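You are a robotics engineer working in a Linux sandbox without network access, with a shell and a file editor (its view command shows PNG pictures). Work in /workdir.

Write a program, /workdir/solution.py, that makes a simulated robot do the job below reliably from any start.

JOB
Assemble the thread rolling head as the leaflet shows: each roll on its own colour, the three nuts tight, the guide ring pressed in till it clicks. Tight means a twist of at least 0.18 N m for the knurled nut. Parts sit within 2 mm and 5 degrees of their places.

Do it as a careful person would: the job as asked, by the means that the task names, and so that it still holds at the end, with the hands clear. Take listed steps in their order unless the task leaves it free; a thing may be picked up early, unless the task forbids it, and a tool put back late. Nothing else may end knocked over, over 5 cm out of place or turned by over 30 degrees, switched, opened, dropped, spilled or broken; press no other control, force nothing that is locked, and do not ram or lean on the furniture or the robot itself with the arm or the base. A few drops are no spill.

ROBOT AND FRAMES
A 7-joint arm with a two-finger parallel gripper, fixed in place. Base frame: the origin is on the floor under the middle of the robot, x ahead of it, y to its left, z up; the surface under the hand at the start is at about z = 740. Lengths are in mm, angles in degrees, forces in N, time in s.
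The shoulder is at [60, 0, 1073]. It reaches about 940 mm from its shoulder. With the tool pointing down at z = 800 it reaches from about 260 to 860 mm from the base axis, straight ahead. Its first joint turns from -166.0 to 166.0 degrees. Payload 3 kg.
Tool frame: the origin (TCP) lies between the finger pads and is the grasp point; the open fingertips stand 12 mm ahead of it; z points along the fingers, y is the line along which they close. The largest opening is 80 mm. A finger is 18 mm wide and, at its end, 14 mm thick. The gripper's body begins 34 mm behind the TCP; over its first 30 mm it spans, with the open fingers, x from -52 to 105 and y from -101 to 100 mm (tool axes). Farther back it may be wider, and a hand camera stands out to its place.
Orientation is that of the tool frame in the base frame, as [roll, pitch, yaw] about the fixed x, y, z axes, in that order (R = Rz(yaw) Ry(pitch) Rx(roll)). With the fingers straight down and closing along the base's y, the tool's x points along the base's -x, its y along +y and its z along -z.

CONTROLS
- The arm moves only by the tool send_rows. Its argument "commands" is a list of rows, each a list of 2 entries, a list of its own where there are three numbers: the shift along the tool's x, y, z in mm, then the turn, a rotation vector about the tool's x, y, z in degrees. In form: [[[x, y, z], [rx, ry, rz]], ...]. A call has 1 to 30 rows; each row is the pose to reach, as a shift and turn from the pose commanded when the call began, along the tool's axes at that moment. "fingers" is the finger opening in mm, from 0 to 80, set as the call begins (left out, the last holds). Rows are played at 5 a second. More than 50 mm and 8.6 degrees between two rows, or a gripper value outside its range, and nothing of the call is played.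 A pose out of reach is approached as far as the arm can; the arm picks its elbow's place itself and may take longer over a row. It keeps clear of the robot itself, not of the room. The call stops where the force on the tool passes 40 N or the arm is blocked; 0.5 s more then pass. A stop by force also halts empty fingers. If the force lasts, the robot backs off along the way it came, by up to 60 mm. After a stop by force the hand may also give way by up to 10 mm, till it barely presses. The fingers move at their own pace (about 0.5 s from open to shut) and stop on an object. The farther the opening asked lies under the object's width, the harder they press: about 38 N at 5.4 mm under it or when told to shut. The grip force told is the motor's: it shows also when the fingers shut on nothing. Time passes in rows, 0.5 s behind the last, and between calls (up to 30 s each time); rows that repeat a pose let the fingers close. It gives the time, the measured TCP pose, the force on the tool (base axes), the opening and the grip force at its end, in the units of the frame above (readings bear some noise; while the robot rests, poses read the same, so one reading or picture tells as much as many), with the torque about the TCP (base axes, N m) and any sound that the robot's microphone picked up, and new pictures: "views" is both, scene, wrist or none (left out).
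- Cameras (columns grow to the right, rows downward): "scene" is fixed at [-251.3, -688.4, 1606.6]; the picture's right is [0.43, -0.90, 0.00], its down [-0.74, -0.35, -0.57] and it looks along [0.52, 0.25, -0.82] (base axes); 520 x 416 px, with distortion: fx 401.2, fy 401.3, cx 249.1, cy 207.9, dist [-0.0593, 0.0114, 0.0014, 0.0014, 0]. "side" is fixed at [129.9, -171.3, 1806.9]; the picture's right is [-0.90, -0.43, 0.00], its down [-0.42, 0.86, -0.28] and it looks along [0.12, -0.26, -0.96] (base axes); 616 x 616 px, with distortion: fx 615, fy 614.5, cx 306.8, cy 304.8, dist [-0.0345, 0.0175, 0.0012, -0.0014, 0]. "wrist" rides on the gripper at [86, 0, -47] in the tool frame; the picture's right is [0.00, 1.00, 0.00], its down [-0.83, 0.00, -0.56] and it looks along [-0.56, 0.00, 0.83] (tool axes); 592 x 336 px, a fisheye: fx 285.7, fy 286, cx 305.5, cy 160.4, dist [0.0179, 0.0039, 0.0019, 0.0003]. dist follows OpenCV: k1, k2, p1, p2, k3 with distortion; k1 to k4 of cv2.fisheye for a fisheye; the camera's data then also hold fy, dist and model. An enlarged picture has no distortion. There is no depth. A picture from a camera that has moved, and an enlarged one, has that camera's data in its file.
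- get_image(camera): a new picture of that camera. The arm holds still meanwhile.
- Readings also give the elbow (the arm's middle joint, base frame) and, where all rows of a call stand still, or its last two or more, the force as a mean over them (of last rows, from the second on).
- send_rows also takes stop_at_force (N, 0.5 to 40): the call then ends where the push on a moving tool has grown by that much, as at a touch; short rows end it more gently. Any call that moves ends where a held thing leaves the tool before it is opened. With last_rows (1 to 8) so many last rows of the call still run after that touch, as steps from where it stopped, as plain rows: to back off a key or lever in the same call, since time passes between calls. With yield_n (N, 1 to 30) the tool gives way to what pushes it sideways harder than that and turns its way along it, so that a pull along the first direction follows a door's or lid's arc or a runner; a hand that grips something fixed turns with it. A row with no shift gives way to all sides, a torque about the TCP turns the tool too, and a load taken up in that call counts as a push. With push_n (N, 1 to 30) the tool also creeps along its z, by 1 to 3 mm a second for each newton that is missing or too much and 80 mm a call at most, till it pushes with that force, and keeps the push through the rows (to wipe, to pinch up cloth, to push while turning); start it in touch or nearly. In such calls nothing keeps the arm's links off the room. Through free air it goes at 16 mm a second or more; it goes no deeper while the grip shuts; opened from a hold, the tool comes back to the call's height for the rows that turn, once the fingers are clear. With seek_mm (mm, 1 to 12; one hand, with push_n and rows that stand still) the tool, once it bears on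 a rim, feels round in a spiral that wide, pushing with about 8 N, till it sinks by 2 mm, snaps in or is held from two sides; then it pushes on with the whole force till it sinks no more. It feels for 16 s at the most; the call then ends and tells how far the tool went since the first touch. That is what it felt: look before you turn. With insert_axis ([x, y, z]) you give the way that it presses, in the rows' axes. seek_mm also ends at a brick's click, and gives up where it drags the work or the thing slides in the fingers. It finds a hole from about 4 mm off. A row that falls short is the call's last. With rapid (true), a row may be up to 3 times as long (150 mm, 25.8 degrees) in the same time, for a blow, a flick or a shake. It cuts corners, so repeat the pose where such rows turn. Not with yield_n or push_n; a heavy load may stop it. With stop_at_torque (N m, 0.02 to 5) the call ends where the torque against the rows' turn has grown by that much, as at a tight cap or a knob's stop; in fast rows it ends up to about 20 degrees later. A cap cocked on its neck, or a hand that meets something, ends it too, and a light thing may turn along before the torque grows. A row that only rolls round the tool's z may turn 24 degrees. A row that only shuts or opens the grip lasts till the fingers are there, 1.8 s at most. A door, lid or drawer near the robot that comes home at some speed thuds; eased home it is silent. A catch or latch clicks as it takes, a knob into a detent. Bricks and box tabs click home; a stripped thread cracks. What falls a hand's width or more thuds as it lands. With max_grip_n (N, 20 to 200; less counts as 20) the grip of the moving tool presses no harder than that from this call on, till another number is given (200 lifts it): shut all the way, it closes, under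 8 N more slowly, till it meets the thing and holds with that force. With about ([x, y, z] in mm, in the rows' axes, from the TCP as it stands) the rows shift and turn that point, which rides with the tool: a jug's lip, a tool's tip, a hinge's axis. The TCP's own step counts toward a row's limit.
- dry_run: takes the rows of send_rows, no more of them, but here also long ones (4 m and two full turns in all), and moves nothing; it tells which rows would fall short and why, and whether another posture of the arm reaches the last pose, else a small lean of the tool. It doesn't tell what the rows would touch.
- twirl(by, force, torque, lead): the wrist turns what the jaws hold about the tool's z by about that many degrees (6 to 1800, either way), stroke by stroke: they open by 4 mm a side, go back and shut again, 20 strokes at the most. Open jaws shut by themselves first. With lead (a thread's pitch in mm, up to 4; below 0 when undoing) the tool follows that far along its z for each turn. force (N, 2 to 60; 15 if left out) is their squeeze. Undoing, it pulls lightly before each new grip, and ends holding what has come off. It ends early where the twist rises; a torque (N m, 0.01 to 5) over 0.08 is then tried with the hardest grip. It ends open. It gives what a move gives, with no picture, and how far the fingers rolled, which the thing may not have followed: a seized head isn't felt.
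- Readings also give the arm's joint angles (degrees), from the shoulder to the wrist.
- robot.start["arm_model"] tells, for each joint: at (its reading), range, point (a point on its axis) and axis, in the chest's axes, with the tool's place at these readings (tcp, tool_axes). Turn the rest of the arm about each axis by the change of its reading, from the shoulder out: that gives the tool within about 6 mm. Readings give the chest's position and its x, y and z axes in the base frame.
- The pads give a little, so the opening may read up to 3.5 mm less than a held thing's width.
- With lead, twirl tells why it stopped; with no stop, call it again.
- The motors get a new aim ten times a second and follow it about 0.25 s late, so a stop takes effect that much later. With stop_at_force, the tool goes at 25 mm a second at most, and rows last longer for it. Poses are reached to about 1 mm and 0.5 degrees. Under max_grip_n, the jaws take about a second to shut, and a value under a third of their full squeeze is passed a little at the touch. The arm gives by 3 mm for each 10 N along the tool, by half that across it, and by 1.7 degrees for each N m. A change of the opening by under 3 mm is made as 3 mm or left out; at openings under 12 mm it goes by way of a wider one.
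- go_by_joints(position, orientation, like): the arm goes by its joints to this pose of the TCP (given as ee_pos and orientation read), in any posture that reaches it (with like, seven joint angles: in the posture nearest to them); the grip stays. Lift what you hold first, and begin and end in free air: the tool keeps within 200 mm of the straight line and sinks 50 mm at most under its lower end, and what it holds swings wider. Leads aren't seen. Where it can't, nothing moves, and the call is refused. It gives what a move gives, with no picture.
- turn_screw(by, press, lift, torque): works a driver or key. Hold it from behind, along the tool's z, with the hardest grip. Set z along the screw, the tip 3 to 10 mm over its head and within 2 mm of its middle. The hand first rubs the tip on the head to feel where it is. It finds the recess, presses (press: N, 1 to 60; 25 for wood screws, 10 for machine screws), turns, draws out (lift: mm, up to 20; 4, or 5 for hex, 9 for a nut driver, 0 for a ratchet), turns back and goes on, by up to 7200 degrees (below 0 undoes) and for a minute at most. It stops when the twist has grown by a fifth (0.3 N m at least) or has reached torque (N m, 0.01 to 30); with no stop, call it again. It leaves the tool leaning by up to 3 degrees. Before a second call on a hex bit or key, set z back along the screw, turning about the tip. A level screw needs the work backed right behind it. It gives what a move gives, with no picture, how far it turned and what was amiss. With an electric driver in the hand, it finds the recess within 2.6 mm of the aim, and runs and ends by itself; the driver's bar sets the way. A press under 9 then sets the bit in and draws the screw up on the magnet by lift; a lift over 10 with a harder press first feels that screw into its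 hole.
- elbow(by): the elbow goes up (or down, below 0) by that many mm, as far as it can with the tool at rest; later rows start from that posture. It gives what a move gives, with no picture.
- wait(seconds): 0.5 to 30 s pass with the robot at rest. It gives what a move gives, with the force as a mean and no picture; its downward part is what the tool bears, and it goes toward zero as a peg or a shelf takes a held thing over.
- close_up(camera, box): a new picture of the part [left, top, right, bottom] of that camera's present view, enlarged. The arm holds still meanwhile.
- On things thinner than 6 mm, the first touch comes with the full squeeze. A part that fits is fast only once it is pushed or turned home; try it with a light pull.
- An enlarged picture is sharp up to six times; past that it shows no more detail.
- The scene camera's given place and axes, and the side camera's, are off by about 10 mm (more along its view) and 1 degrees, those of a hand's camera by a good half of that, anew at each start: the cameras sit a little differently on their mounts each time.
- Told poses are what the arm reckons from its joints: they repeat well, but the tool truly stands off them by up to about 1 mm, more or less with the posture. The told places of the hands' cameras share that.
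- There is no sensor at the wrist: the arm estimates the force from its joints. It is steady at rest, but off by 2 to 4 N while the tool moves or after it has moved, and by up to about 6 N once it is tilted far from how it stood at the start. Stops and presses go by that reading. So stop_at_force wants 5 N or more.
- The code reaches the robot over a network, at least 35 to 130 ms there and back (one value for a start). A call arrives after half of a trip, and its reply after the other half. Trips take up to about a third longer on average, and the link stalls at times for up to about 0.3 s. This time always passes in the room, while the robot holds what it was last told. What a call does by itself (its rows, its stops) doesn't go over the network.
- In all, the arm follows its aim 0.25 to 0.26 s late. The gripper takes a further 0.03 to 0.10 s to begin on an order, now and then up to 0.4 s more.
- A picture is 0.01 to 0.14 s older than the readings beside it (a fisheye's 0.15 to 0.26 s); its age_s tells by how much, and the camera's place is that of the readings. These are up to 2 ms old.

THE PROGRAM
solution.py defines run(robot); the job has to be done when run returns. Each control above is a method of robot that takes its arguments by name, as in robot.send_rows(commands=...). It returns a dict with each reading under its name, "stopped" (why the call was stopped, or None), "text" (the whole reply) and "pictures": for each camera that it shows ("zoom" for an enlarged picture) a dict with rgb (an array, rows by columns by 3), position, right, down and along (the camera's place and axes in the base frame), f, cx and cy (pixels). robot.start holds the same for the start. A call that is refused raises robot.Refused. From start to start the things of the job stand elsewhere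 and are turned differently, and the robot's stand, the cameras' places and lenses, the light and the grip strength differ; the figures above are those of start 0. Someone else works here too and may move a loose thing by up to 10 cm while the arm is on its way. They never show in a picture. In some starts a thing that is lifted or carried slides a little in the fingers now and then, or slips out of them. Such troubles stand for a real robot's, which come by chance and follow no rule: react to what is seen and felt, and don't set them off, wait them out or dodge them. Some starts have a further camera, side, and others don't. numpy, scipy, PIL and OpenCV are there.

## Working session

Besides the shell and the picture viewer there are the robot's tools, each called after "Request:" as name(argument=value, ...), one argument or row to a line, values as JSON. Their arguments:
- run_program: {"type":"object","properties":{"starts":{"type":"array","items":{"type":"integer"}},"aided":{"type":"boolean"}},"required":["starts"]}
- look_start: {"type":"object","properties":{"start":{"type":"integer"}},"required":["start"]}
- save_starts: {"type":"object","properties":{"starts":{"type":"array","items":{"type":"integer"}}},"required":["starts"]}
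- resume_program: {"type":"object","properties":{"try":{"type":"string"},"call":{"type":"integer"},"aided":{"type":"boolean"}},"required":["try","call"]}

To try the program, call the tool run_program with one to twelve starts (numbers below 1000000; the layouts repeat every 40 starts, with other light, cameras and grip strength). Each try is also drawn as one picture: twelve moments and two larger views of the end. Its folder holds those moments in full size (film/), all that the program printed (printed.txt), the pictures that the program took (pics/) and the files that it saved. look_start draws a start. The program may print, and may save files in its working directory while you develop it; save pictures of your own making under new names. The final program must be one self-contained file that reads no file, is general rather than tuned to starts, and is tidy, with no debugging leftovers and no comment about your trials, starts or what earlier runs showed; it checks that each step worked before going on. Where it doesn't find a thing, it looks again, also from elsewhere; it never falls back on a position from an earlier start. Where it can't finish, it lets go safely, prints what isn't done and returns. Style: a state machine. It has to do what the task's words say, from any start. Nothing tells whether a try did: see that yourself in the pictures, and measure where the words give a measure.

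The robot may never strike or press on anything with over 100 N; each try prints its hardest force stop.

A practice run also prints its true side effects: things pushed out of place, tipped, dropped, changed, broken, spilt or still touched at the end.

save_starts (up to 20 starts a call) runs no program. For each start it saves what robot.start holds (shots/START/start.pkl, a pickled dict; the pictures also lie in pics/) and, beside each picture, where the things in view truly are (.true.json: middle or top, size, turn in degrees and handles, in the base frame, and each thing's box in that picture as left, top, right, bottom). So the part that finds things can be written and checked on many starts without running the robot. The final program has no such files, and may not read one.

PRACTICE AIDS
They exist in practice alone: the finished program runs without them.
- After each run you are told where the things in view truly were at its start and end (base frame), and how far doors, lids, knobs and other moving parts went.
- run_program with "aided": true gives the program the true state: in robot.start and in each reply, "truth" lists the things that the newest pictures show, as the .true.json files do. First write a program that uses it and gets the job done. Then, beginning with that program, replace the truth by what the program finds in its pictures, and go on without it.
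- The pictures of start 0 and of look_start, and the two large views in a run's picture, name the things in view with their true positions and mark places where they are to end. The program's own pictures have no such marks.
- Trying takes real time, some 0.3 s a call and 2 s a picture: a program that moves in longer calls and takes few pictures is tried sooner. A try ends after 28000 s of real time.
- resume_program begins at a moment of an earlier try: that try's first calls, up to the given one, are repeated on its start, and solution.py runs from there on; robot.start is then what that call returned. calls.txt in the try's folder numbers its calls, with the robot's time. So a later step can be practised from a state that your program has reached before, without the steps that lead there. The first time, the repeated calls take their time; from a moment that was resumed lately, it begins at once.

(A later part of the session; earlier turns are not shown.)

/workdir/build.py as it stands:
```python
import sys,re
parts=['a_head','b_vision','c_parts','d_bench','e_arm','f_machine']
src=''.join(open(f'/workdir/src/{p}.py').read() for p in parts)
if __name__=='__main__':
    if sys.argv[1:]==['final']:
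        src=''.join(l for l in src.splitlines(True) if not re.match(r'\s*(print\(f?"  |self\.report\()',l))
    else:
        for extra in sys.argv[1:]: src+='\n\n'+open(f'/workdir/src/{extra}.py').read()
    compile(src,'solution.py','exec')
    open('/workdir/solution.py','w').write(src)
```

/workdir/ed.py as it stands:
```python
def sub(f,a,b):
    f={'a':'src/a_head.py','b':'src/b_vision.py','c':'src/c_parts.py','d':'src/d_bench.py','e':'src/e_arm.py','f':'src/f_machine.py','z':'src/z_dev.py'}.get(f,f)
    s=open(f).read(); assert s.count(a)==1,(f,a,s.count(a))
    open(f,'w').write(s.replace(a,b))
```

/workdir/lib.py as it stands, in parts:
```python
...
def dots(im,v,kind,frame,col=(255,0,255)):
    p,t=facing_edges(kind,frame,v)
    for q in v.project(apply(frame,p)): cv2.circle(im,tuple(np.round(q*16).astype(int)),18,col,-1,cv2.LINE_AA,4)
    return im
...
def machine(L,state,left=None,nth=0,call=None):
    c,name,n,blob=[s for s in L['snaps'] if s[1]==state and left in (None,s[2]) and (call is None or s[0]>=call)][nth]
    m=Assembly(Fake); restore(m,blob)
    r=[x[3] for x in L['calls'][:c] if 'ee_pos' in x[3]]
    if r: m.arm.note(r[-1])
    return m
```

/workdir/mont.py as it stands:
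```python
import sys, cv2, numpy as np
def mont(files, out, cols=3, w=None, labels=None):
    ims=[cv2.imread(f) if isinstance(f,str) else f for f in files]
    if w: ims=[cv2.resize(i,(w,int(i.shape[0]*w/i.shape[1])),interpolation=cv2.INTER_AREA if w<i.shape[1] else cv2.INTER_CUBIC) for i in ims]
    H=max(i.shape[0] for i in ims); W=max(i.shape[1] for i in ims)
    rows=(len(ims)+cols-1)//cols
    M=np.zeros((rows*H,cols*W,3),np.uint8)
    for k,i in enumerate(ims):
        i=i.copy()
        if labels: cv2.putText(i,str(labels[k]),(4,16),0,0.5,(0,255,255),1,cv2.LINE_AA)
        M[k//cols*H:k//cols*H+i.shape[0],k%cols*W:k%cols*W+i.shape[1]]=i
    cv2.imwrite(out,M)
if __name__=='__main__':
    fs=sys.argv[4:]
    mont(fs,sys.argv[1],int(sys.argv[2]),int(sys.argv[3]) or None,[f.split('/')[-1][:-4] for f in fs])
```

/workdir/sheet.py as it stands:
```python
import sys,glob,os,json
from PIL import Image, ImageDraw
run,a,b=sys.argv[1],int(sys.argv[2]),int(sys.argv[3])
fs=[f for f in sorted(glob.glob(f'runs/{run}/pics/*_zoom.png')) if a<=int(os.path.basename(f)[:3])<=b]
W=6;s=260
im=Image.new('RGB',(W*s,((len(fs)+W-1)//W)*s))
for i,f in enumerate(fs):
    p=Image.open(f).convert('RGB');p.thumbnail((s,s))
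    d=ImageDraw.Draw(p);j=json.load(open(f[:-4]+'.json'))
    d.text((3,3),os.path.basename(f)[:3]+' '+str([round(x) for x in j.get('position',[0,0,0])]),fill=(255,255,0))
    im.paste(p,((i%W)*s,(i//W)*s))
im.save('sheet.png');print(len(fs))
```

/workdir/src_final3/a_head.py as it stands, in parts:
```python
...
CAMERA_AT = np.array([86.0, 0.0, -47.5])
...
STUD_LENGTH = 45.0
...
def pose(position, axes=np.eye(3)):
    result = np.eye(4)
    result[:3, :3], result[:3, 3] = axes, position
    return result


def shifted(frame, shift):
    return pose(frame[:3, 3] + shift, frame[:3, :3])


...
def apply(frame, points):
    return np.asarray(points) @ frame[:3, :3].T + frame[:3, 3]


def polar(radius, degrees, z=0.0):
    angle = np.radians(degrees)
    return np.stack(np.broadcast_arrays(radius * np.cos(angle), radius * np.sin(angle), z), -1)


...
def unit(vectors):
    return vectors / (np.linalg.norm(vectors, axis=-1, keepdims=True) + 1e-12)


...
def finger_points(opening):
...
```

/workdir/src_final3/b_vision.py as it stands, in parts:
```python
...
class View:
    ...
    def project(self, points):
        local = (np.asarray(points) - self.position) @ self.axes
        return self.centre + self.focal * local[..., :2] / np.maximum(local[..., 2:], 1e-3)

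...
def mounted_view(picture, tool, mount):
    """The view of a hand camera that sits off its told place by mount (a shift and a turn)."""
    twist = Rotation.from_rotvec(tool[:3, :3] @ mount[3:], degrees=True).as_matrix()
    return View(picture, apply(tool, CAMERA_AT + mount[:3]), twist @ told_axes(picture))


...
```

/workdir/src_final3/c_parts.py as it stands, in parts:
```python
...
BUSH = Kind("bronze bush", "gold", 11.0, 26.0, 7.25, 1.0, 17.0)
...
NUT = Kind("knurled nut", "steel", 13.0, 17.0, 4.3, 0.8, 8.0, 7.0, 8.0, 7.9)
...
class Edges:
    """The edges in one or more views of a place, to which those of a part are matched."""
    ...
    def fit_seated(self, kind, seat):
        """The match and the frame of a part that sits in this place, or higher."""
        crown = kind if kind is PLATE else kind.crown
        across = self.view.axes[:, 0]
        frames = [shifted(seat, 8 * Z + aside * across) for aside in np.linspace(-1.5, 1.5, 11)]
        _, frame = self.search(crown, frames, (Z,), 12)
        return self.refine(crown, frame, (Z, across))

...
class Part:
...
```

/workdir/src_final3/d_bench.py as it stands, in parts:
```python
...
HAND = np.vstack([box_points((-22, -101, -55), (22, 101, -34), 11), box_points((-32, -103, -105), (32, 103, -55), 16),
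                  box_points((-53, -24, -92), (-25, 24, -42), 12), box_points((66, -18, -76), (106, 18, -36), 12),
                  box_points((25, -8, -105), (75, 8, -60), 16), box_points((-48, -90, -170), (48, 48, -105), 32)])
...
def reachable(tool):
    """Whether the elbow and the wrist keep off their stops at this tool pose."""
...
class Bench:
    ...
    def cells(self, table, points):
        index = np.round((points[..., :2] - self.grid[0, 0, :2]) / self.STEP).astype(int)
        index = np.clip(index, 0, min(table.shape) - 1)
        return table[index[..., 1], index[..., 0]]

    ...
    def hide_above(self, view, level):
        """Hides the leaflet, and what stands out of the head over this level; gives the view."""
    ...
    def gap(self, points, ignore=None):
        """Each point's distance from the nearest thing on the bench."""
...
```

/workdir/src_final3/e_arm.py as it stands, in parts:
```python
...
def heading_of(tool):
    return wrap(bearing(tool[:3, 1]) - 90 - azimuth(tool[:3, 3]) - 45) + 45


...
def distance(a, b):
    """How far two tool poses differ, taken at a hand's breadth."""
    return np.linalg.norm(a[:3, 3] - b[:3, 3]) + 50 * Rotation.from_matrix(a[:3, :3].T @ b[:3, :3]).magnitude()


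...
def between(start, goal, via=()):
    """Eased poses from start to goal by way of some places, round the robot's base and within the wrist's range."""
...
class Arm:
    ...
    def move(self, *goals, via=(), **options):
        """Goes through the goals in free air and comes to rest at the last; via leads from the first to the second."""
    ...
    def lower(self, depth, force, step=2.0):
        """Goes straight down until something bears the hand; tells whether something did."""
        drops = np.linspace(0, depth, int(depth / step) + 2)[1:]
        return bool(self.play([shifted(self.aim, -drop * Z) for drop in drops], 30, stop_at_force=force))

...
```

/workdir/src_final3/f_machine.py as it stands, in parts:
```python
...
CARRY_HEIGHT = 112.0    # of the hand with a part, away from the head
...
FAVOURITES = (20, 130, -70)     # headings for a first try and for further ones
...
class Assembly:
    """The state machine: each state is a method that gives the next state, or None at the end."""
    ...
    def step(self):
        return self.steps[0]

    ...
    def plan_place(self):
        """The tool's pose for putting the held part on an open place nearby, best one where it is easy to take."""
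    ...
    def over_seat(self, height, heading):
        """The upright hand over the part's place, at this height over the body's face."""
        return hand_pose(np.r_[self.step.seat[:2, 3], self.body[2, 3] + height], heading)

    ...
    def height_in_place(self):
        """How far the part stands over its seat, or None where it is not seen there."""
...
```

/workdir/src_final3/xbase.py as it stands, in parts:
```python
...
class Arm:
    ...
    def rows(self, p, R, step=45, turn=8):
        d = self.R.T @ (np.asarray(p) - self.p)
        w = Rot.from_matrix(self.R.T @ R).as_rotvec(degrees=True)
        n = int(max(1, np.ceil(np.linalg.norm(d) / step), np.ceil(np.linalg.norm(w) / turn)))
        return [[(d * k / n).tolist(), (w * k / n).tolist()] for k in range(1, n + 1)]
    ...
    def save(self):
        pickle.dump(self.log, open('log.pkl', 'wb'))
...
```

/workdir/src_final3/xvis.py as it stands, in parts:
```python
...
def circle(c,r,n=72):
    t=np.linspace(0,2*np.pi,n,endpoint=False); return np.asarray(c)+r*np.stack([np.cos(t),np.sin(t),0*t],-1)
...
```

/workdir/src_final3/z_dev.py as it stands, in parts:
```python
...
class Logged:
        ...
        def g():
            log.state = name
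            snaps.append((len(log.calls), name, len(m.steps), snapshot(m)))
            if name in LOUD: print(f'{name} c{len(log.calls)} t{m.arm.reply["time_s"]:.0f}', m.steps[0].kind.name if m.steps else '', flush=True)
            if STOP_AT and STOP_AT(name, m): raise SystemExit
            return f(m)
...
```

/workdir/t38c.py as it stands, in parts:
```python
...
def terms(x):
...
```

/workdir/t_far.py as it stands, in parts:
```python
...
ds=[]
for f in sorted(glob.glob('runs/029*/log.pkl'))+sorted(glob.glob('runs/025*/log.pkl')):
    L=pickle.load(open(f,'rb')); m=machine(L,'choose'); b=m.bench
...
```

```bash
cd /workdir && python3 - <<'EOF'
from ed import sub
sub('e','''def between(start, goal, via=()):''','''def between(start, goal, via=(), pace=1.0):''')
sub('e','''int(1.5 * rows[-1]) + 2)[1:]''','''int(1.5 * rows[-1] / pace) + 2)[1:]''')
sub('e','''    def move(self, *goals, via=(), **options):''','''    def move(self, *goals, via=(), pace=1.0, **options):''')
sub('e','''via if index == 1 else ())''','''via if index == 1 else (), pace)''')
sub('d','''        margin = self.cells(ndimage.distance_transform_edt(self.table), places) * self.STEP - extent
''','''        margin = self.edge_gap(places) - extent
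''')
sub('d','''    def leaflet_gap(self, points):''','''    def edge_gap(self, points):
        return self.cells(ndimage.distance_transform_edt(self.table), points) * self.STEP

    def leaflet_gap(self, points):''')
sub('f','''THREAD_PITCH =''','''EDGE_MARGIN = 100.0     # from the bench's edge, for parts that are lifted high
THREAD_PITCH =''')
sub('f','''    def convey(self, goal):
        """Takes the held part to the goal: low over the bench and not across the head, where the way is clear."""
        bench, start, centre = self.bench, self.arm.aim, self.body[:3, 3]
        load = np.vstack([HAND, *finger_points(self.arm.width), Part(self.part.kind, self.held).outline])
        hang = max(tool[2, 3] - apply(tool, load)[:, 2].min() for tool in (start, goal))
        low, high = bench.z + CARRY_HEIGHT, centre[2] + STUD_LENGTH + 25 + hang
''','''    def load(self, tool):
        """Points round the hand and the held part at this tool pose."""
        return apply(tool, np.vstack([HAND, *finger_points(self.arm.width), Part(self.part.kind, self.held).outline]))

    def headway(self, tool):
        """The room round the arm and the held part at this tool pose; none where it is out of reach."""
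        bench, points = self.bench, self.load(tool)
        room = min(bench.gap(points).min(), bench.room(tool, 0)[1], points[:, 2].min() - bench.z)
        return room if reachable(tool) else -np.inf

    def skim(self, goals):
        """Takes the held part slowly, just over the bench, to the first goal with a clear way; tells whether it did."""
        lifted = shifted(self.arm.aim, 15 * Z)
        least = max(self.headway(lifted), 2) - 1
        for goal in goals:
            if all(self.headway(tool) > min(least + distance(lifted, tool) / 5, 10)
                   for tool in between(lifted, goal, pace=0.3)):
                print("  skim", round(distance(lifted, goal)))
                self.arm.move(lifted, goal, pace=0.5)
                return True
        return False

    def leave_edge(self):
        """Brings a held part in from the bench's edge, so that it would not fall off if it slipped."""
        shifts = np.vstack([np.zeros(3)] + [polar(length, np.arange(0, 360, 20)) for length in (20, 40, 60, 80)])
        margins = np.minimum(self.bench.edge_gap((self.arm.aim @ self.held)[:3, 3] + shifts), EDGE_MARGIN)
        self.skim(shifted(self.arm.aim, shifts[index] + 15 * Z)
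                  for index in np.argsort(-margins, kind="stable") if margins[index] > margins[0] + 15)

    def convey(self, goal):
        """Takes the held part to the goal: low over the bench and not across the head, where the way is clear."""
        self.leave_edge()
        start, centre = self.arm.aim, self.body[:3, 3]
        hang = max(tool[2, 3] - self.load(tool)[:, 2].min() for tool in (start, goal))
        low, high = self.bench.z + CARRY_HEIGHT, centre[2] + STUD_LENGTH + 25 + hang
''')
sub('f','''            if all(reachable(tool) and bench.gap(apply(tool, load)).min() > 12 and bench.room(tool, 0)[1] > 12
                   for tool in between(*ends, way[1:-1])):
''','''            if all(self.headway(tool) > 12 for tool in between(*ends, way[1:-1])):
''')
sub('f','''        self.convey(shifted(tool, 20 * Z))
''','''        if not self.skim([shifted(tool, 20 * Z)]):
            self.convey(shifted(tool, 20 * Z))
''')
EOF
cat > t_skim.py <<'EOF'
from lib import *
import io,contextlib,collections
res=collections.Counter(); T=0
for f in sorted(glob.glob('runs/029*/log.pkl'))+sorted(glob.glob('runs/025*/log.pkl'))+sorted(glob.glob('runs/04[25]*/log.pkl')):
    L=pickle.load(open(f,'rb'))
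    for i,(c,name,n,blob) in enumerate(L['snaps']):
        if name in('relay','carry') and L['snaps'][i-1][1]=='grip':
            try: m=machine(L,name,n,0,c)
            except Exception as e: res['err']+=1; continue
            moves=[]; m.arm.move=lambda *g,**k: moves.append(g[-1])
            e0=m.bench.edge_gap((m.arm.aim@m.held)[:3,3])
            t=time.time()
            with contextlib.redirect_stdout(io.StringIO()):
                if name=='relay':
                    ok=m.skim([shifted(m.plan_place(),20*Z)]); res['relay','up' if m.part.upright else 'fallen',ok]+=1
                    if ok: continue
                m.leave_edge()
            T=max(T,time.time()-t)
            if e0<84:
                e1=m.bench.edge_gap((moves[-1]@m.held)[:3,3]) if moves else e0
                res['edge',bool(moves),bool(e1>=85)]+=1
for k in sorted(res,key=str): print(k,res[k])
print(T)
EOF
python3 t_skim.py 2>&1 | tail -20
```

```text
('edge', False, False) 3
('edge', True, False) 1
('edge', True, True) 54
('relay', 'fallen', False) 27
('relay', 'fallen', True) 12
('relay', 'up', False) 19
('relay', 'up', True) 17
0.7962923049926758
```

```bash
cd /workdir; cat > t_skim2.py <<'EOF'
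from lib import *
import io,contextlib,collections
res=collections.Counter()
for f in sorted(glob.glob('runs/029*/log.pkl'))+sorted(glob.glob('runs/025*/log.pkl'))+sorted(glob.glob('runs/04[25]*/log.pkl')):
    L=pickle.load(open(f,'rb'))
    for i,(c,name,n,blob) in enumerate(L['snaps']):
        if name=='relay' and L['snaps'][i-1][1]=='grip':
            m=machine(L,name,n,0,c); b=m.bench; place=m.plan_place(); out=[]
            for lift in (15,35,55):
                lifted=shifted(m.arm.aim,lift*Z); goal=shifted(place,max(lift,20)*Z)
                least=max(m.headway(lifted),2)-1
                ts=between(lifted,goal,pace=0.3)
                d=[m.headway(t)-min(least+distance(lifted,t)/5,10) for t in ts]; k=int(np.argmin(d)); t=ts[k]
                if d[k]>0: break
                if lift==15:
                    p=m.load(t); terms=dict(gap=b.gap(p).min(),arm=b.room(t,0)[1]+.01,floor=p[:,2].min()-b.z,reach=99 if reachable(t) else -99)
                    why=min(terms,key=terms.get)
            res[lift if d[k]>0 else None, why if lift>15 else '']+=1
for k in sorted(res,key=str): print(k,res[k])
EOF
python3 t_skim2.py
```

```text
(15, '') 29
(35, 'floor') 10
(35, 'gap') 14
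(55, 'gap') 11
(None, 'gap') 9
(None, 'reach') 2
```

```bash
cd /workdir && python3 - <<'EOF'
from ed import sub
sub('f','''        lifted = shifted(self.arm.aim, 15 * Z)
        least = max(self.headway(lifted), 2) - 1
        for goal in goals:
            if all(self.headway(tool) > min(least + distance(lifted, tool) / 5, 10)
                   for tool in between(lifted, goal, pace=0.3)):
                print("  skim", round(distance(lifted, goal)))
                self.arm.move(lifted, goal, pace=0.5)
                return True
''','''        for rise, goal in product((0, 20, 40), goals):
            start, end = shifted(self.arm.aim, (HOVER + rise) * Z), shifted(goal, rise * Z)
            least = max(self.headway(start), 2) - 1
            if all(self.headway(tool) > min(least + distance(start, tool) / 5, 10)
                   for tool in between(start, end, pace=0.3)):
                print("  skim", rise, round(distance(start, end)))
                self.arm.move(start, end, goal, pace=0.5)
                return True
''')
sub('f','''shifts[index] + 15 * Z)''','''shifts[index] + HOVER * Z)''')
sub('f','''        if not self.skim([shifted(tool, 20 * Z)]):
            self.convey(shifted(tool, 20 * Z))
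        arm.lower(20.5, 7, 1.5)
''','''        over = shifted(tool, HOVER * Z)
        if not self.skim([over]):
            self.convey(over)
        arm.lower(HOVER + 0.5, 7, 1.5)
''')
sub('f','''EDGE_MARGIN =''','''HOVER = 20.0            # of a part over the bench, on short ways
EDGE_MARGIN =''')
EOF
python3 t_skim.py 2>&1 | tail; python3 build.py z_dev
```

```text
('edge', True, True) 52
('relay', 'fallen', False) 5
('relay', 'fallen', True) 34
('relay', 'up', False) 5
('relay', 'up', True) 31
1.3574707508087158
```

Request:
run_program(
  starts=[425,430,400],
)

```text
start 425: the program ran to its end; ended at 971 s after 493 calls; force stops 0; side effects: none; picture: runs/050_start425/film.png
truly, at the start (base frame, mm): roll spindle middle [454.0, 231.0, 763.0], turned -157.0 degrees; bronze bush middle [634.0, -278.0, 753.0], turned -122.0 degrees; red thread roll middle [433.0, 111.0, 753.0], turned -156.0 degrees; spacer sleeve middle [372.0, -496.0, 753.0], turned -177.0 degrees; roll spindle middle [641.0, -32.0, 763.0], turned -39.0 degrees; bronze bush middle [624.0, -113.0, 753.0], turned -46.0 degrees; yellow thread roll middle [626.0, 205.0, 753.0], turned -125.0 degrees; spacer sleeve middle [507.0, -387.0, 753.0], turned -12.0 degrees; roll spindle middle [281.0, -83.0, 763.0], turned 133.0 degrees; bronze bush middle [326.0, -124.0, 753.0], turned -14.0 degrees; blue thread roll middle [447.0, -11.0, 753.0], turned -30.0 degrees; spacer sleeve middle [525.0, -468.0, 753.0], turned 126.0 degrees; head plate middle [332.0, -362.0, 748.0], turned 75.0 degrees; knurled nut middle [453.0, -421.0, 748.0], turned 15.0 degrees; knurled nut middle [671.0, -537.0, 748.0], turned 168.0 degrees; knurled nut middle [597.0, -439.0, 748.0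], turned 109.0 degrees
truly, at the end (base frame, mm): roll spindle middle [516.0, -161.0, 819.0], turned 150.0 degrees; bronze bush middle [517.0, -218.0, 823.0], turned -122.0 degrees; red thread roll middle [467.0, -190.0, 823.0], turned 128.0 degrees; spacer sleeve middle [474.0, -145.0, 823.0], turned -21.0 degrees; roll spindle middle [467.0, -190.0, 820.0], turned -59.0 degrees; yellow thread roll middle [516.0, -161.0, 823.0], turned -115.0 degrees; spacer sleeve middle [474.0, -235.0, 823.0], turned 69.0 degrees; roll spindle middle [517.0, -218.0, 819.0], turned 100.0 degrees; bronze bush middle [516.0, -161.0, 823.0], turned -32.0 degrees; blue thread roll middle [517.0, -218.0, 823.0], turned -49.0 degrees; spacer sleeve middle [553.0, -190.0, 823.0], turned 150.0 degrees; head plate middle [495.0, -197.0, 845.0], turned 150.0 degrees; knurled nut middle [474.0, -235.0, 852.0], turned 15.0 degrees; knurled nut middle [474.0, -145.0, 852.0], turned 125.0 degrees; knurled nut middle [552.0, -190.0, 852.0], turned 99.0 degrees; flanged guide ring middle [499.0, -190.0, 854.0], turned 67.0 degrees
END steps left 0

start 430: the program ran to its end; ended at 991 s after 501 calls; force stops 0; side effects: none; picture: runs/050_start430/film.png
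truly, at the start (base frame, mm): roll spindle middle [478.0, 548.0, 763.0], turned 28.0 degrees; bronze bush middle [348.0, 503.0, 753.0], turned 144.0 degrees; red thread roll middle [151.0, 665.0, 753.0], turned -36.0 degrees; spacer sleeve middle [586.0, 375.0, 753.0], turned -100.0 degrees; roll spindle middle [85.0, 574.0, 763.0], turned -134.0 degrees; bronze bush middle [360.0, 341.0, 753.0], turned -121.0 degrees; yellow thread roll middle [265.0, 530.0, 753.0], turned -90.0 degrees; spacer sleeve middle [519.0, 504.0, 753.0], turned 118.0 degrees; roll spindle middle [410.0, 515.0, 763.0], turned 152.0 degrees; bronze bush middle [159.0, 377.0, 753.0], turned 70.0 degrees; blue thread roll middle [305.0, 311.0, 753.0], turned -40.0 degrees; spacer sleeve middle [532.0, 60.0, 753.0], turned 78.0 degrees; head plate middle [534.0, 200.0, 748.0], turned -118.0 degrees; knurled nut middle [774.0, 358.0, 748.0], turned 105.0 degrees; knurled nut middle [602.0, 296.0, 748.0], turned -145.0 degrees; knurled nut middle [637.0, 107.0, 748.0], turned -84.0 degrees
truly, at the end (base frame, mm): roll spindle middle [484.0, 388.0, 820.0], turned -32.0 degrees; bronze bush middle [484.0, 387.0, 823.0], turned -161.0 degrees; red thread roll middle [428.0, 373.0, 823.0], turned -53.0 degrees; spacer sleeve middle [489.0, 433.0, 823.0], turned 140.0 degrees; roll spindle middle [444.0, 428.0, 819.0], turned -168.0 degrees; bronze bush middle [429.0, 372.0, 823.0], turned -82.0 degrees; yellow thread roll middle [443.0, 428.0, 823.0], turned -100.0 degrees; spacer sleeve middle [466.0, 346.0, 823.0], turned 23.0 degrees; roll spindle middle [429.0, 373.0, 819.0], turned -107.0 degrees; bronze bush middle [444.0, 428.0, 823.0], turned 15.0 degrees; blue thread roll middle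 [484.0, 387.0, 823.0], turned 95.0 degrees; spacer sleeve middle [403.0, 410.0, 823.0], turned -143.0 degrees; head plate middle [458.0, 402.0, 845.0], turned -45.0 degrees; knurled nut middle [489.0, 433.0, 852.0], turned 75.0 degrees; knurled nut middle [466.0, 346.0, 852.0], turned -132.0 degrees; knurled nut middle [402.0, 409.0, 852.0], turned -107.0 degrees
END steps left 0

start 400: the program ran to its end; ended at 1039 s after 535 calls; force stops 0; side effects: none; picture: runs/050_start400/film.png
truly, at the start (base frame, mm): roll spindle middle [525.0, -423.0, 763.0], turned 14.0 degrees; bronze bush middle [395.0, -532.0, 753.0], turned 31.0 degrees; red thread roll middle [183.0, -311.0, 753.0], turned 100.0 degrees; spacer sleeve middle [153.0, -491.0, 753.0], turned 92.0 degrees; roll spindle middle [560.0, -116.0, 763.0], turned -8.0 degrees; bronze bush middle [328.0, -564.0, 753.0], turned 53.0 degrees; yellow thread roll middle [380.0, -182.0, 753.0], turned 165.0 degrees; spacer sleeve middle [-29.0, -533.0, 753.0], turned 85.0 degrees; roll spindle middle [419.0, -493.0, 763.0], turned 48.0 degrees; bronze bush middle [497.0, -230.0, 753.0], turned 173.0 degrees; blue thread roll middle [279.0, -262.0, 753.0], turned -169.0 degrees; spacer sleeve middle [201.0, -588.0, 753.0], turned -144.0 degrees; head plate middle [122.0, -676.0, 748.0], turned 62.0 degrees; knurled nut middle [139.0, -542.0, 748.0], turned 119.0 degrees; knurled nut middle [-81.0, -567.0, 748.0], turned 178.0 degrees; knurled nut middle [199.0, -748.0, 748.0], turned 99.0 degrees
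truly, at the end (base frame, mm): roll spindle middle [246.0, -484.0, 819.0], turned -12.0 degrees; bronze bush middle [246.0, -485.0, 823.0], turned 57.0 degrees; red thread roll middle [231.0, -429.0, 823.0], turned 65.0 degrees; spacer sleeve middle [268.0, -403.0, 823.0], turned -23.0 degrees; roll spindle middle [286.0, -444.0, 819.0], turned -59.0 degrees; bronze bush middle [231.0, -429.0, 823.0], turned -172.0 degrees; yellow thread roll middle [287.0, -444.0, 823.0], turned 165.0 degrees; spacer sleeve middle [292.0, -489.0, 823.0], turned 120.0 degrees; roll spindle middle [231.0, -429.0, 819.0], turned 53.0 degrees; blue thread roll middle [246.0, -484.0, 823.0], turned 179.0 degrees; spacer sleeve middle [204.0, -466.0, 823.0], turned -164.0 degrees; head plate middle [246.0, -454.0, 845.0], turned 105.0 degrees; knurled nut middle [204.0, -466.0, 852.0], turned 42.0 degrees; knurled nut middle [268.0, -402.0, 852.0], turned 177.0 degrees; knurled nut middle [291.0, -489.0, 852.0], turned 84.0 degrees; flanged guide ring middle [254.0, -452.0, 854.0], turned -156.0 degrees
END steps left 0
```

```bash
cd /workdir; for s in 425 430 400; do echo == $s; grep -E "^[a-z_]+: |skim|  ! " runs/050_start$s/dev.txt | cut -c1-90 | grep -v "^carry: st\|^relay: st"; done; grep -E "check " runs/050_start430/dev.txt | head -6; grep calib runs/050_start430/dev.txt; ls runs/049_start430/pics | grep png | sed -n 20,60p | cut -c1-3 | tr '\n' ' '
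```

```text
== 425
  skim 20 350
  ! 83 insert [516.6, -161.5, 837.8] 13.0 stopped in row 2: it sank and bears again, or is
  skim 0 40
  skim 0 20
  skim 0 129
  ! 489 press [499.7, -189.8, 876.1] 15.8 None snap
== 430
  ! 60 insert [443.2, 426.8, 839.4] 13.1 stopped in row 2: it sank and bears again, or is 
  skim 20 175
  skim 0 80
  skim 0 40
  ! 132 carry [514.5, 262.5, 876.5] 0.0 stopped in row 10: the held thing left the tool; t
  skim 0 60
  ! 220 carry [524.1, 213.7, 871.5] 0.0 stopped in row 6: the held thing left the tool; th
  skim 20 159
  ! 488 insert [451.9, 397.2, 868.0] 35.1 stopped in row 2: it sank and bears again, or is
  ! 497 press [452.5, 396.6, 875.9] 16.6 None snap
== 400
  ! 54 carry [329.8, -392.3, 919.9] 0.0 stopped in row 15: the held thing left the tool; t
  skim 20 355
  skim 20 279
  ! 211 carry [56.6, -571.5, 858.7] 0.0 stopped in row 5: the held thing left the tool; th
  skim 0 120
  ! 531 press [254.8, -451.9, 876.1] 16.1 None snap
  check 0.83 [ 0.2 -0.1  0.6]
  check 0.82 [ 0.5 -0.2  0.8]
  check 0.82 [ 0.3 -0.1 -0.3]
  check 0.80 [-0.2 -0.1  0.3]
  check 0.79 [ 0.1 -0.1  0.8]
  check 0.79 [-0.3  0.3 -0.1]
  calibration 5 0.52 [452.1 396.8 809.8]
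072 080 083 092 095 097 100 104 106 110 112 120 127 129 136 143 146 154 160 167 170 178 184 190 194 202 207 214 217 225 230 237 240 248 253 260 263 270 283 290 293 
```

```bash
cd /workdir && python3 sheet.py 049_start430 143 253 && python3 -c "
from PIL import Image
a=Image.open('sheet.png'); a.resize((a.width*3//4,a.height*3//4)).save('t.png')"
```

```text
20
```

View /workdir/t.png

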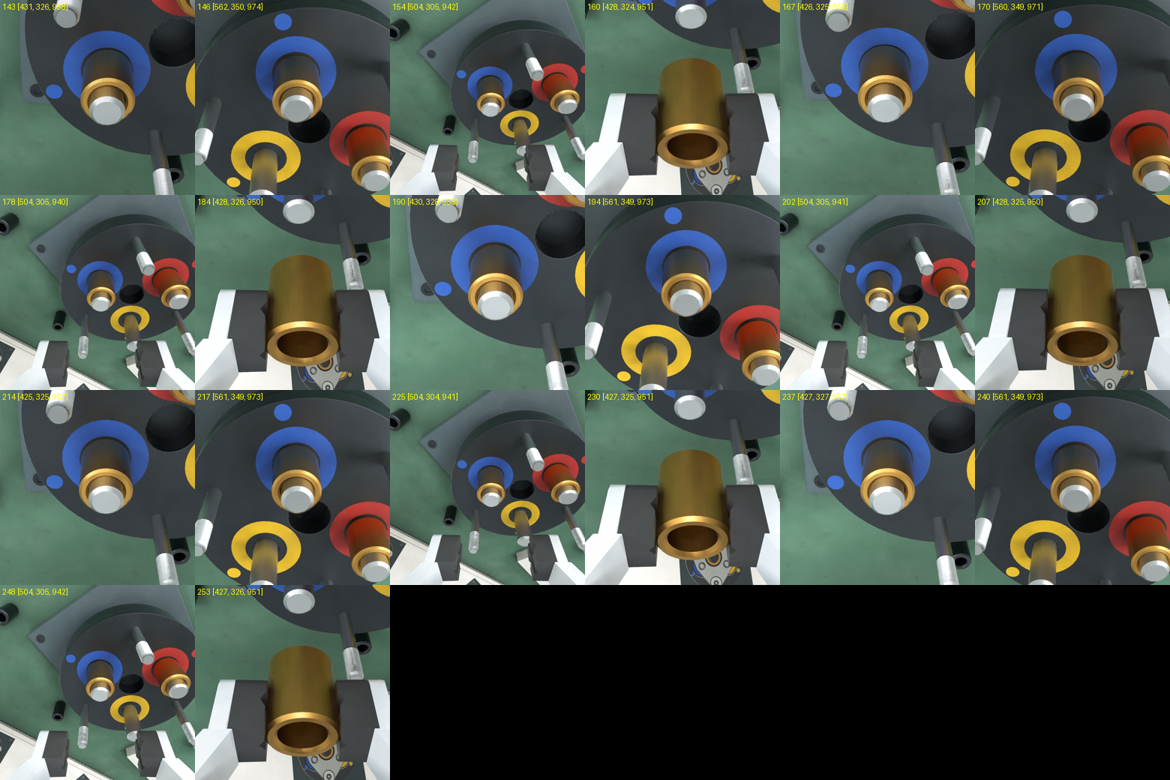

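```bash
cd /workdir && cat > t_bush.py <<'EOF'
from lib import *
import os
L=load('050_start430'); m=machine(L,'check',13)
seat=m.step.seat; print(seat[:3,3], m.arm.mount)
for n in (143,146,167,170,190,194,214,217,237,240,260,263):
    j=json.load(open(f'runs/049_start430/pics/{n}_zoom.json')); j['rgb']=cv2.imread(f'runs/049_start430/pics/{n}_zoom.png')[...,::-1]
    x=unit((np.array(j['position'])-seat[:3,3])*[1,1,0]); axes=np.array([x,np.cross(-Z,x),-Z]).T
    tool=pose(np.array(j['position'])-axes@CAMERA_AT,axes)
    v=mounted_view(j,tool,m.arm.mount); m.bench.hide_above(v,seat[2,3]+26)
    match,found=Edges(v).fit_seated(BUSH,seat); print(n,round(match,2),(found-seat)[:3,3].round(1),tool[:3,3].round(1))
EOF
python3 t_bush.py; python3 - <<'EOF'
import glob,re,numpy as np
h=[]
for f in glob.glob('/workdir/runs/0[2-5]*/dev.txt'):
    kind=None
    for l in open(f):
        m=re.match(r'choose c\d+ t\d+ (.*)',l)
        if m: kind=m[1].split()[-1]
        m=re.match(r'  check ([\d.]+) \[(.*)\]',l)
        if m and float(m[1])>0.4: h.append((kind,float(m[2].split()[-1]),f.split('/')[3]))
for k in sorted(set(x[0] for x in h if x[0])):
    a=np.array([x[1] for x in h if x[0]==k]); print(k,len(a),np.percentile(a,[1,10,50,90,99]).round(1),[(x[1],x[2]) for x in h if x[0]==k and x[1]>2.2][:8])
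EOF
```

```text
[483.94 388.27 809.77] [ 3.3  -2.08 -6.27  0.15  0.29  0.16]
143 0.55 [ 0.1 -0.1  6.4] [486.4 391.1 910.6]
146 0.74 [0.9 1.8 2.7] [484.7 387.9 926.2]
167 0.64 [ 0.1 -0.1  4.9] [484.  388.4 907.3]
170 0.76 [0.6 1.2 1.9] [483.8 388.4 923.1]
190 0.55 [ 0.4 -0.3  7.3] [487.5 392.2 910.6]
194 0.75 [1.  1.9 2. ] [484.5 388.  925.4]
214 0.56 [ 0.2 -0.2  6.8] [483.6 387.9 909.3]
217 0.74 [1.  1.9 2.3] [484.5 388.  925.3]
237 0.55 [ 0.1 -0.   6.4] [485.5 389.9 909.9]
240 0.43 [0.7 1.4 2.7] [484.5 388.  925.3]
260 0.55 [ 0.3 -0.3  6.5] [484.  388.3 909.3]
263 0.72 [0.9 1.7 1.3] [484.9 387.8 925.2]
bush 116 [-0.8 -0.4  0.3  1.   1.8] []
nut 113 [-0.8 -0.5 -0.1  0.4  0.7] []
plate 38 [-1.4 -0.6  0.2  0.7  1.3] []
ring 51 [-1.  -0.8  0.1  0.9  1.4] []
roll 114 [-1.2 -0.6  0.2  0.9  1.2] []
sleeve 114 [-1.1 -0.6  0.2  0.9  1.4] []
spindle 129 [-0.7 -0.4  0.1  0.6  1.1] []
```

```bash
cd /workdir && cat >> t_bush.py <<'EOF'
ims=[]
for n in (112,120,143,146,260,263):
    j=json.load(open(f'runs/049_start430/pics/{n}_zoom.json')); j['rgb']=cv2.imread(f'runs/049_start430/pics/{n}_zoom.png')[...,::-1]
    x=unit((np.array(j['position'])-seat[:3,3])*[1,1,0]); axes=np.array([x,np.cross(-Z,x),-Z]).T
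    v=mounted_view(j,pose(np.array(j['position'])-axes@CAMERA_AT,axes),m.arm.mount)
    if n<140: continue
    im=dots(bgr(v),v,BUSH,seat)
    for q in v.project(apply(seat,np.vstack([polar(20,np.arange(0,360,10)),polar(5.5,np.arange(0,360,30),33)]))): cv2.circle(im,tuple(np.round(q).astype(int).tolist()),2,(0,255,0),-1)
    ims.append(cv2.resize(im,(380,380)))
cv2.imwrite('t.png',np.hstack(ims))
EOF
python3 t_bush.py >/dev/null; sed -n 95,135p runs/049_start430/calls.txt | grep -v "send_rows\|close_up"; grep -c go_by runs/049_start430/calls.txt; grep go_by runs/049_start430/calls.txt | tr '\n' ';'
```

```text
123 265.2 s go_by_joints
7
123 265.2 s go_by_joints;144 325.9 s go_by_joints;165 374.8 s go_by_joints;186 424.2 s go_by_joints;207 474.2 s go_by_joints;228 523.7 s go_by_joints;246 557.9 s go_by_joints;
```

View /workdir/t.png

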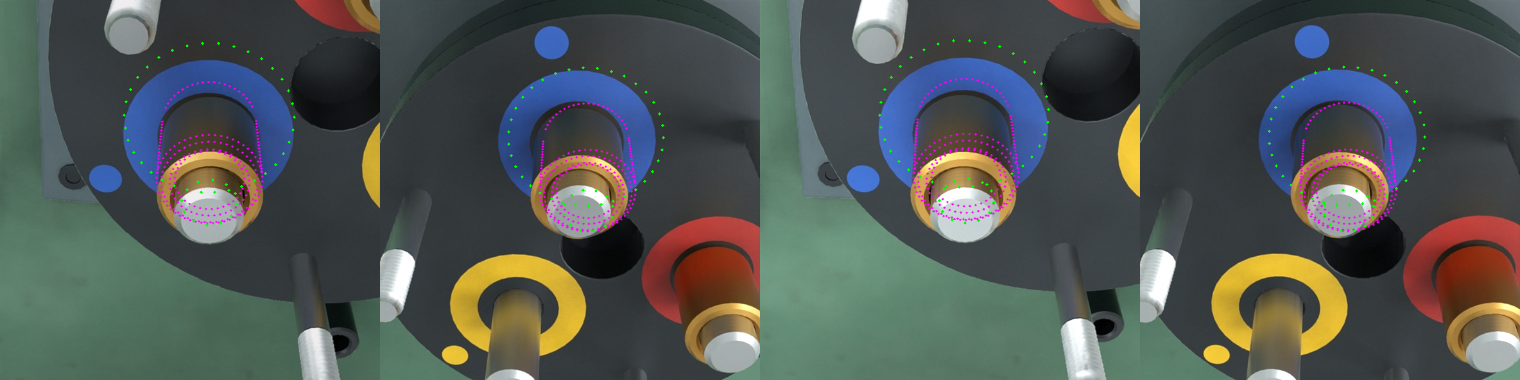

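```bash
cd /workdir && cat runs/0[1-5]*/dev.txt | grep -E "^  check " | awk '{print $2}' | sort -n | awk '$1<0.6' | tr '\n' ' '; python3 - <<'EOF'
from ed import sub
sub('f','''        """How far the part stands over its seat, or None where it is not seen there."""''','''        """How far the part stands over its seat; infinite where it is not seen there."""''')
sub('f','''if match > 0.4 else None
''','''if match > 0.4 else np.inf
''')
sub('f','''        """Looks whether the part is in its place, from a second side if need be."""
        arm, step = self.arm, self.step
        height = self.height_in_place()
        if height is None or abs(height) > 2.5:
            arm.move(self.over_seat(115, 110 if heading_of(arm.aim) < 50 else -10), fingers=80)
            height = self.height_in_place()
        if height is None and not self.placed:
            print(f"check: the {step.kind.name} is not in its place")
            self.thread = NUT.rest
            return self.search
        height = height or 0.0
''','''        """Looks whether the part is in its place, from further sides if need be."""
        arm, step = self.arm, self.step
        height = self.height_in_place()
        for heading in [other for other in FAVOURITES if abs(other - heading_of(arm.aim)) > 45][:2]:
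            if abs(height) > 2.5:
                arm.move(self.over_seat(115, heading), fingers=80)
                height = min(height, self.height_in_place(), key=abs)
        if np.isinf(height) and not self.placed:
            print(f"check: the {step.kind.name} is not in its place")
            self.thread = NUT.rest
            return self.search
        height = 0.0 if np.isinf(height) else height
''')
EOF
cat > src/x_look.py <<'EOF'
_hip = Assembly.height_in_place
def _biased(self):
    self._n = getattr(self, '_n', 0) + 1
    h = _hip(self)
    print('  LOOK', self.step.kind.name, round(heading_of(self.arm.aim)), round(h, 1))
    return h + (6 if self._n % 3 else 0)
Assembly.height_in_place = _biased
EOF
python3 build.py z_dev x_look
```

```text
0.05 0.06 0.06 0.07 0.07 0.07 0.07 0.07 0.07 0.07 0.08 0.08 0.08 0.08 0.08 0.08 0.08 0.08 0.08 0.08 0.08 0.08 0.08 0.08 0.08 0.08 0.08 0.09 0.09 0.09 0.09 0.09 0.09 0.09 0.09 0.09 0.09 0.09 0.09 0.10 0.10 0.10 0.10 0.10 0.10 0.10 0.10 0.10 0.10 0.10 0.10 0.10 0.10 0.10 0.10 0.10 0.11 0.11 0.11 0.11 0.11 0.11 0.11 0.11 0.12 0.12 0.12 0.12 0.12 0.12 0.12 0.12 0.12 0.12 0.12 0.12 0.12 0.12 0.13 0.13 0.13 0.13 0.13 0.13 0.13 0.13 0.13 0.13 0.13 0.13 0.13 0.13 0.13 0.14 0.14 0.14 0.14 0.14 0.14 0.14 0.14 0.14 0.14 0.14 0.15 0.15 0.15 0.15 0.15 0.15 0.15 0.15 0.15 0.15 0.15 0.15 0.15 0.15 0.15 0.15 0.15 0.15 0.16 0.16 0.16 0.16 0.16 0.16 0.16 0.16 0.16 0.16 0.16 0.16 0.16 0.16 0.16 0.17 0.17 0.17 0.17 0.17 0.17 0.17 0.17 0.18 0.18 0.18 0.18 0.18 0.19 0.19 0.19 0.19 0.19 0.19 0.19 0.19 0.19 0.20 0.20 0.20 0.21 0.21 0.21 0.21 0.22 0.23 0.25 0.25 0.26 0.27 0.27 0.27 0.27 0.27 0.28 0.29 0.29 0.29 0.29 0.30 0.30 0.31 0.31 0.31 0.32 0.32 0.33 0.34 0.34 0.37 0.39 0.39 0.39 0.39 0.40 0.40 0.40 0.41 0.41 0.41 0.41 0.42 0.42 0.43 0.43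 0.44 0.44 0.45 0.45 0.45 0.45 0.45 0.45 0.45 0.45 0.45 0.46 0.46 0.46 0.46 0.46 0.47 0.47 0.47 0.47 0.47 0.47 0.47 0.48 0.48 0.48 0.48 0.48 0.48 0.48 0.49 0.49 0.49 0.49 0.49 0.49 0.49 0.49 0.49 0.49 0.49 0.49 0.50 0.50 0.50 0.50 0.50 0.50 0.50 0.51 0.51 0.51 0.51 0.51 0.51 0.51 0.51 0.52 0.52 0.52 0.52 0.52 0.52 0.52 0.52 0.52 0.53 0.53 0.53 0.53 0.53 0.53 0.53 0.53 0.53 0.53 0.53 0.53 0.53 0.53 0.54 0.54 0.54 0.54 0.54 0.54 0.54 0.54 0.54 0.54 0.54 0.54 0.54 0.55 0.55 0.55 0.55 0.55 0.55 0.55 0.55 0.55 0.55 0.55 0.55 0.55 0.55 0.55 0.55 0.55 0.55 0.55 0.55 0.55 0.55 0.56 0.56 0.56 0.56 0.56 0.56 0.56 0.56 0.56 0.56 0.56 0.56 0.56 0.56 0.56 0.56 0.56 0.56 0.56 0.56 0.56 0.57 0.57 0.57 0.57 0.57 0.57 0.57 0.57 0.57 0.57 0.57 0.57 0.57 0.57 0.57 0.57 0.57 0.57 0.57 0.57 0.57 0.57 0.58 0.58 0.58 0.58 0.58 0.58 0.58 0.58 0.58 0.58 0.58 0.58 0.58 0.58 0.58 0.58 0.58 0.58 0.58 0.58 0.58 0.59 0.59 0.59 0.59 0.59 0.59 0.59 0.59 0.59 0.59 0.59 0.59 0.59 0.59 0.59 0.59 0.59 0.59 0.59 0.59 0.59 0.59 0.59 
```

Request:
run_program(
  starts=[435],
)

```text
start 435: the program ran to its end; ended at 1223 s after 591 calls; force stops 0; side effects: none; picture: runs/051_start435/film.png
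truly, at the start (base frame, mm): roll spindle middle [397.0, 15.0, 763.0], turned -177.0 degrees; bronze bush middle [720.0, -146.0, 753.0], turned 168.0 degrees; red thread roll middle [481.0, -43.0, 753.0], turned 97.0 degrees; spacer sleeve middle [434.0, -173.0, 753.0], turned -46.0 degrees; roll spindle middle [641.0, -87.0, 763.0], turned 12.0 degrees; bronze bush middle [670.0, -219.0, 753.0], turned 156.0 degrees; yellow thread roll middle [362.0, 74.0, 753.0], turned -97.0 degrees; spacer sleeve middle [433.0, -219.0, 753.0], turned 41.0 degrees; roll spindle middle [559.0, -70.0, 763.0], turned -98.0 degrees; bronze bush middle [412.0, -115.0, 753.0], turned 106.0 degrees; blue thread roll middle [411.0, -280.0, 753.0], turned -149.0 degrees; spacer sleeve middle [358.0, -218.0, 753.0], turned 103.0 degrees; head plate middle [643.0, -445.0, 748.0], turned 82.0 degrees; knurled nut middle [482.0, -449.0, 748.0], turned -110.0 degrees; knurled nut middle [656.0, -310.0, 748.0], turned 123.0 degrees; knurled nut middle [513.0, -513.0, 748.0], turned 168.0 degrees
truly, at the end (base frame, mm): roll spindle middle [567.0, -162.0, 819.0], turned 163.0 degrees; bronze bush middle [567.0, -161.0, 823.0], turned -171.0 degrees; red thread roll middle [517.0, -190.0, 823.0], turned 87.0 degrees; spacer sleeve middle [525.0, -235.0, 823.0], turned 0.0 degrees; roll spindle middle [567.0, -219.0, 819.0], turned 106.0 degrees; bronze bush middle [517.0, -190.0, 823.0], turned -106.0 degrees; yellow thread roll middle [567.0, -161.0, 823.0], turned -115.0 degrees; spacer sleeve middle [602.0, -191.0, 823.0], turned -19.0 degrees; roll spindle middle [517.0, -190.0, 819.0], turned -33.0 degrees; bronze bush middle [566.0, -219.0, 823.0], turned 106.0 degrees; blue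 thread roll middle [566.0, -219.0, 823.0], turned -138.0 degrees; spacer sleeve middle [524.0, -145.0, 823.0], turned -122.0 degrees; head plate middle [546.0, -197.0, 845.0], turned 150.0 degrees; knurled nut middle [602.0, -190.0, 852.0], turned -111.0 degrees; knurled nut middle [524.0, -235.0, 852.0], turned 114.0 degrees; knurled nut middle [524.0, -145.0, 852.0], turned 159.0 degrees
END steps left 0
```

```bash
cd /workdir; grep -E "LOOK" runs/051_start435/dev.txt | awk '{printf "%s:%s:%s ", $(NF-2), $(NF-1), $NF}'; echo; grep -E "^[a-z_]+: |  ! " runs/051_start435/dev.txt | cut -c1-110
```

```text
spindle:20:-0.8 spindle:130:0.1 spindle:-70:-0.1 spindle:20:-0.0 spindle:130:-0.2 spindle:-70:0.1 spindle:20:-0.3 spindle:130:-0.1 spindle:-70:-0.3 bush:-40:-0.3 bush:20:0.6 bush:130:-0.1 bush:25:1.2 bush:130:0.1 bush:-70:-0.6 bush:16:0.6 bush:130:-1.3 bush:-70:0.9 roll:-13:-0.1 roll:130:-0.0 roll:-70:0.1 roll:25:-0.6 roll:130:-0.2 roll:-70:0.1 roll:54:0.9 roll:130:0.4 roll:-70:-0.7 sleeve:87:0.9 sleeve:20:0.6 sleeve:-70:-0.5 sleeve:19:0.3 sleeve:130:-1.0 sleeve:-70:0.7 sleeve:136:0.1 sleeve:20:-0.6 sleeve:-70:-0.9 plate:72:0.4 plate:20:-0.5 plate:130:0.2 nut:95:-0.0 nut:20:0.1 nut:-70:-0.2 nut:102:-0.1 nut:20:-0.2 nut:-70:-0.0 nut:101:0.3 nut:20:0.0 nut:-70:-0.2 ring:19:-0.3 ring:130:0.0 ring:-70:-0.5 
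  ! 581 press [549.3, -189.9, 876.3] 16.2 None snap
```

```bash
cd /workdir && python3 build.py final && cp solution.py final_4.py && rm -rf src_final4 && cp -r src src_final4 && python3 -c "
import ast,re
s=open('solution.py').read(); t=ast.parse(s)
names=[n.name for n in ast.walk(t) if isinstance(n,(ast.FunctionDef,ast.ClassDef))]+[x.id for n in t.body if isinstance(n,ast.Assign) for g in n.targets for x in ast.walk(g) if isinstance(x,ast.Name)]
print('unused:',[n for n in names if len(re.findall(r'\b'+n+r'\b',s))<2])
print('prints:',s.count('print('),'open(' in s, 'truth' in s, max(map(len,s.split('\n'))))
"
```

```text
unused: []
prints: 5 False False 120
```

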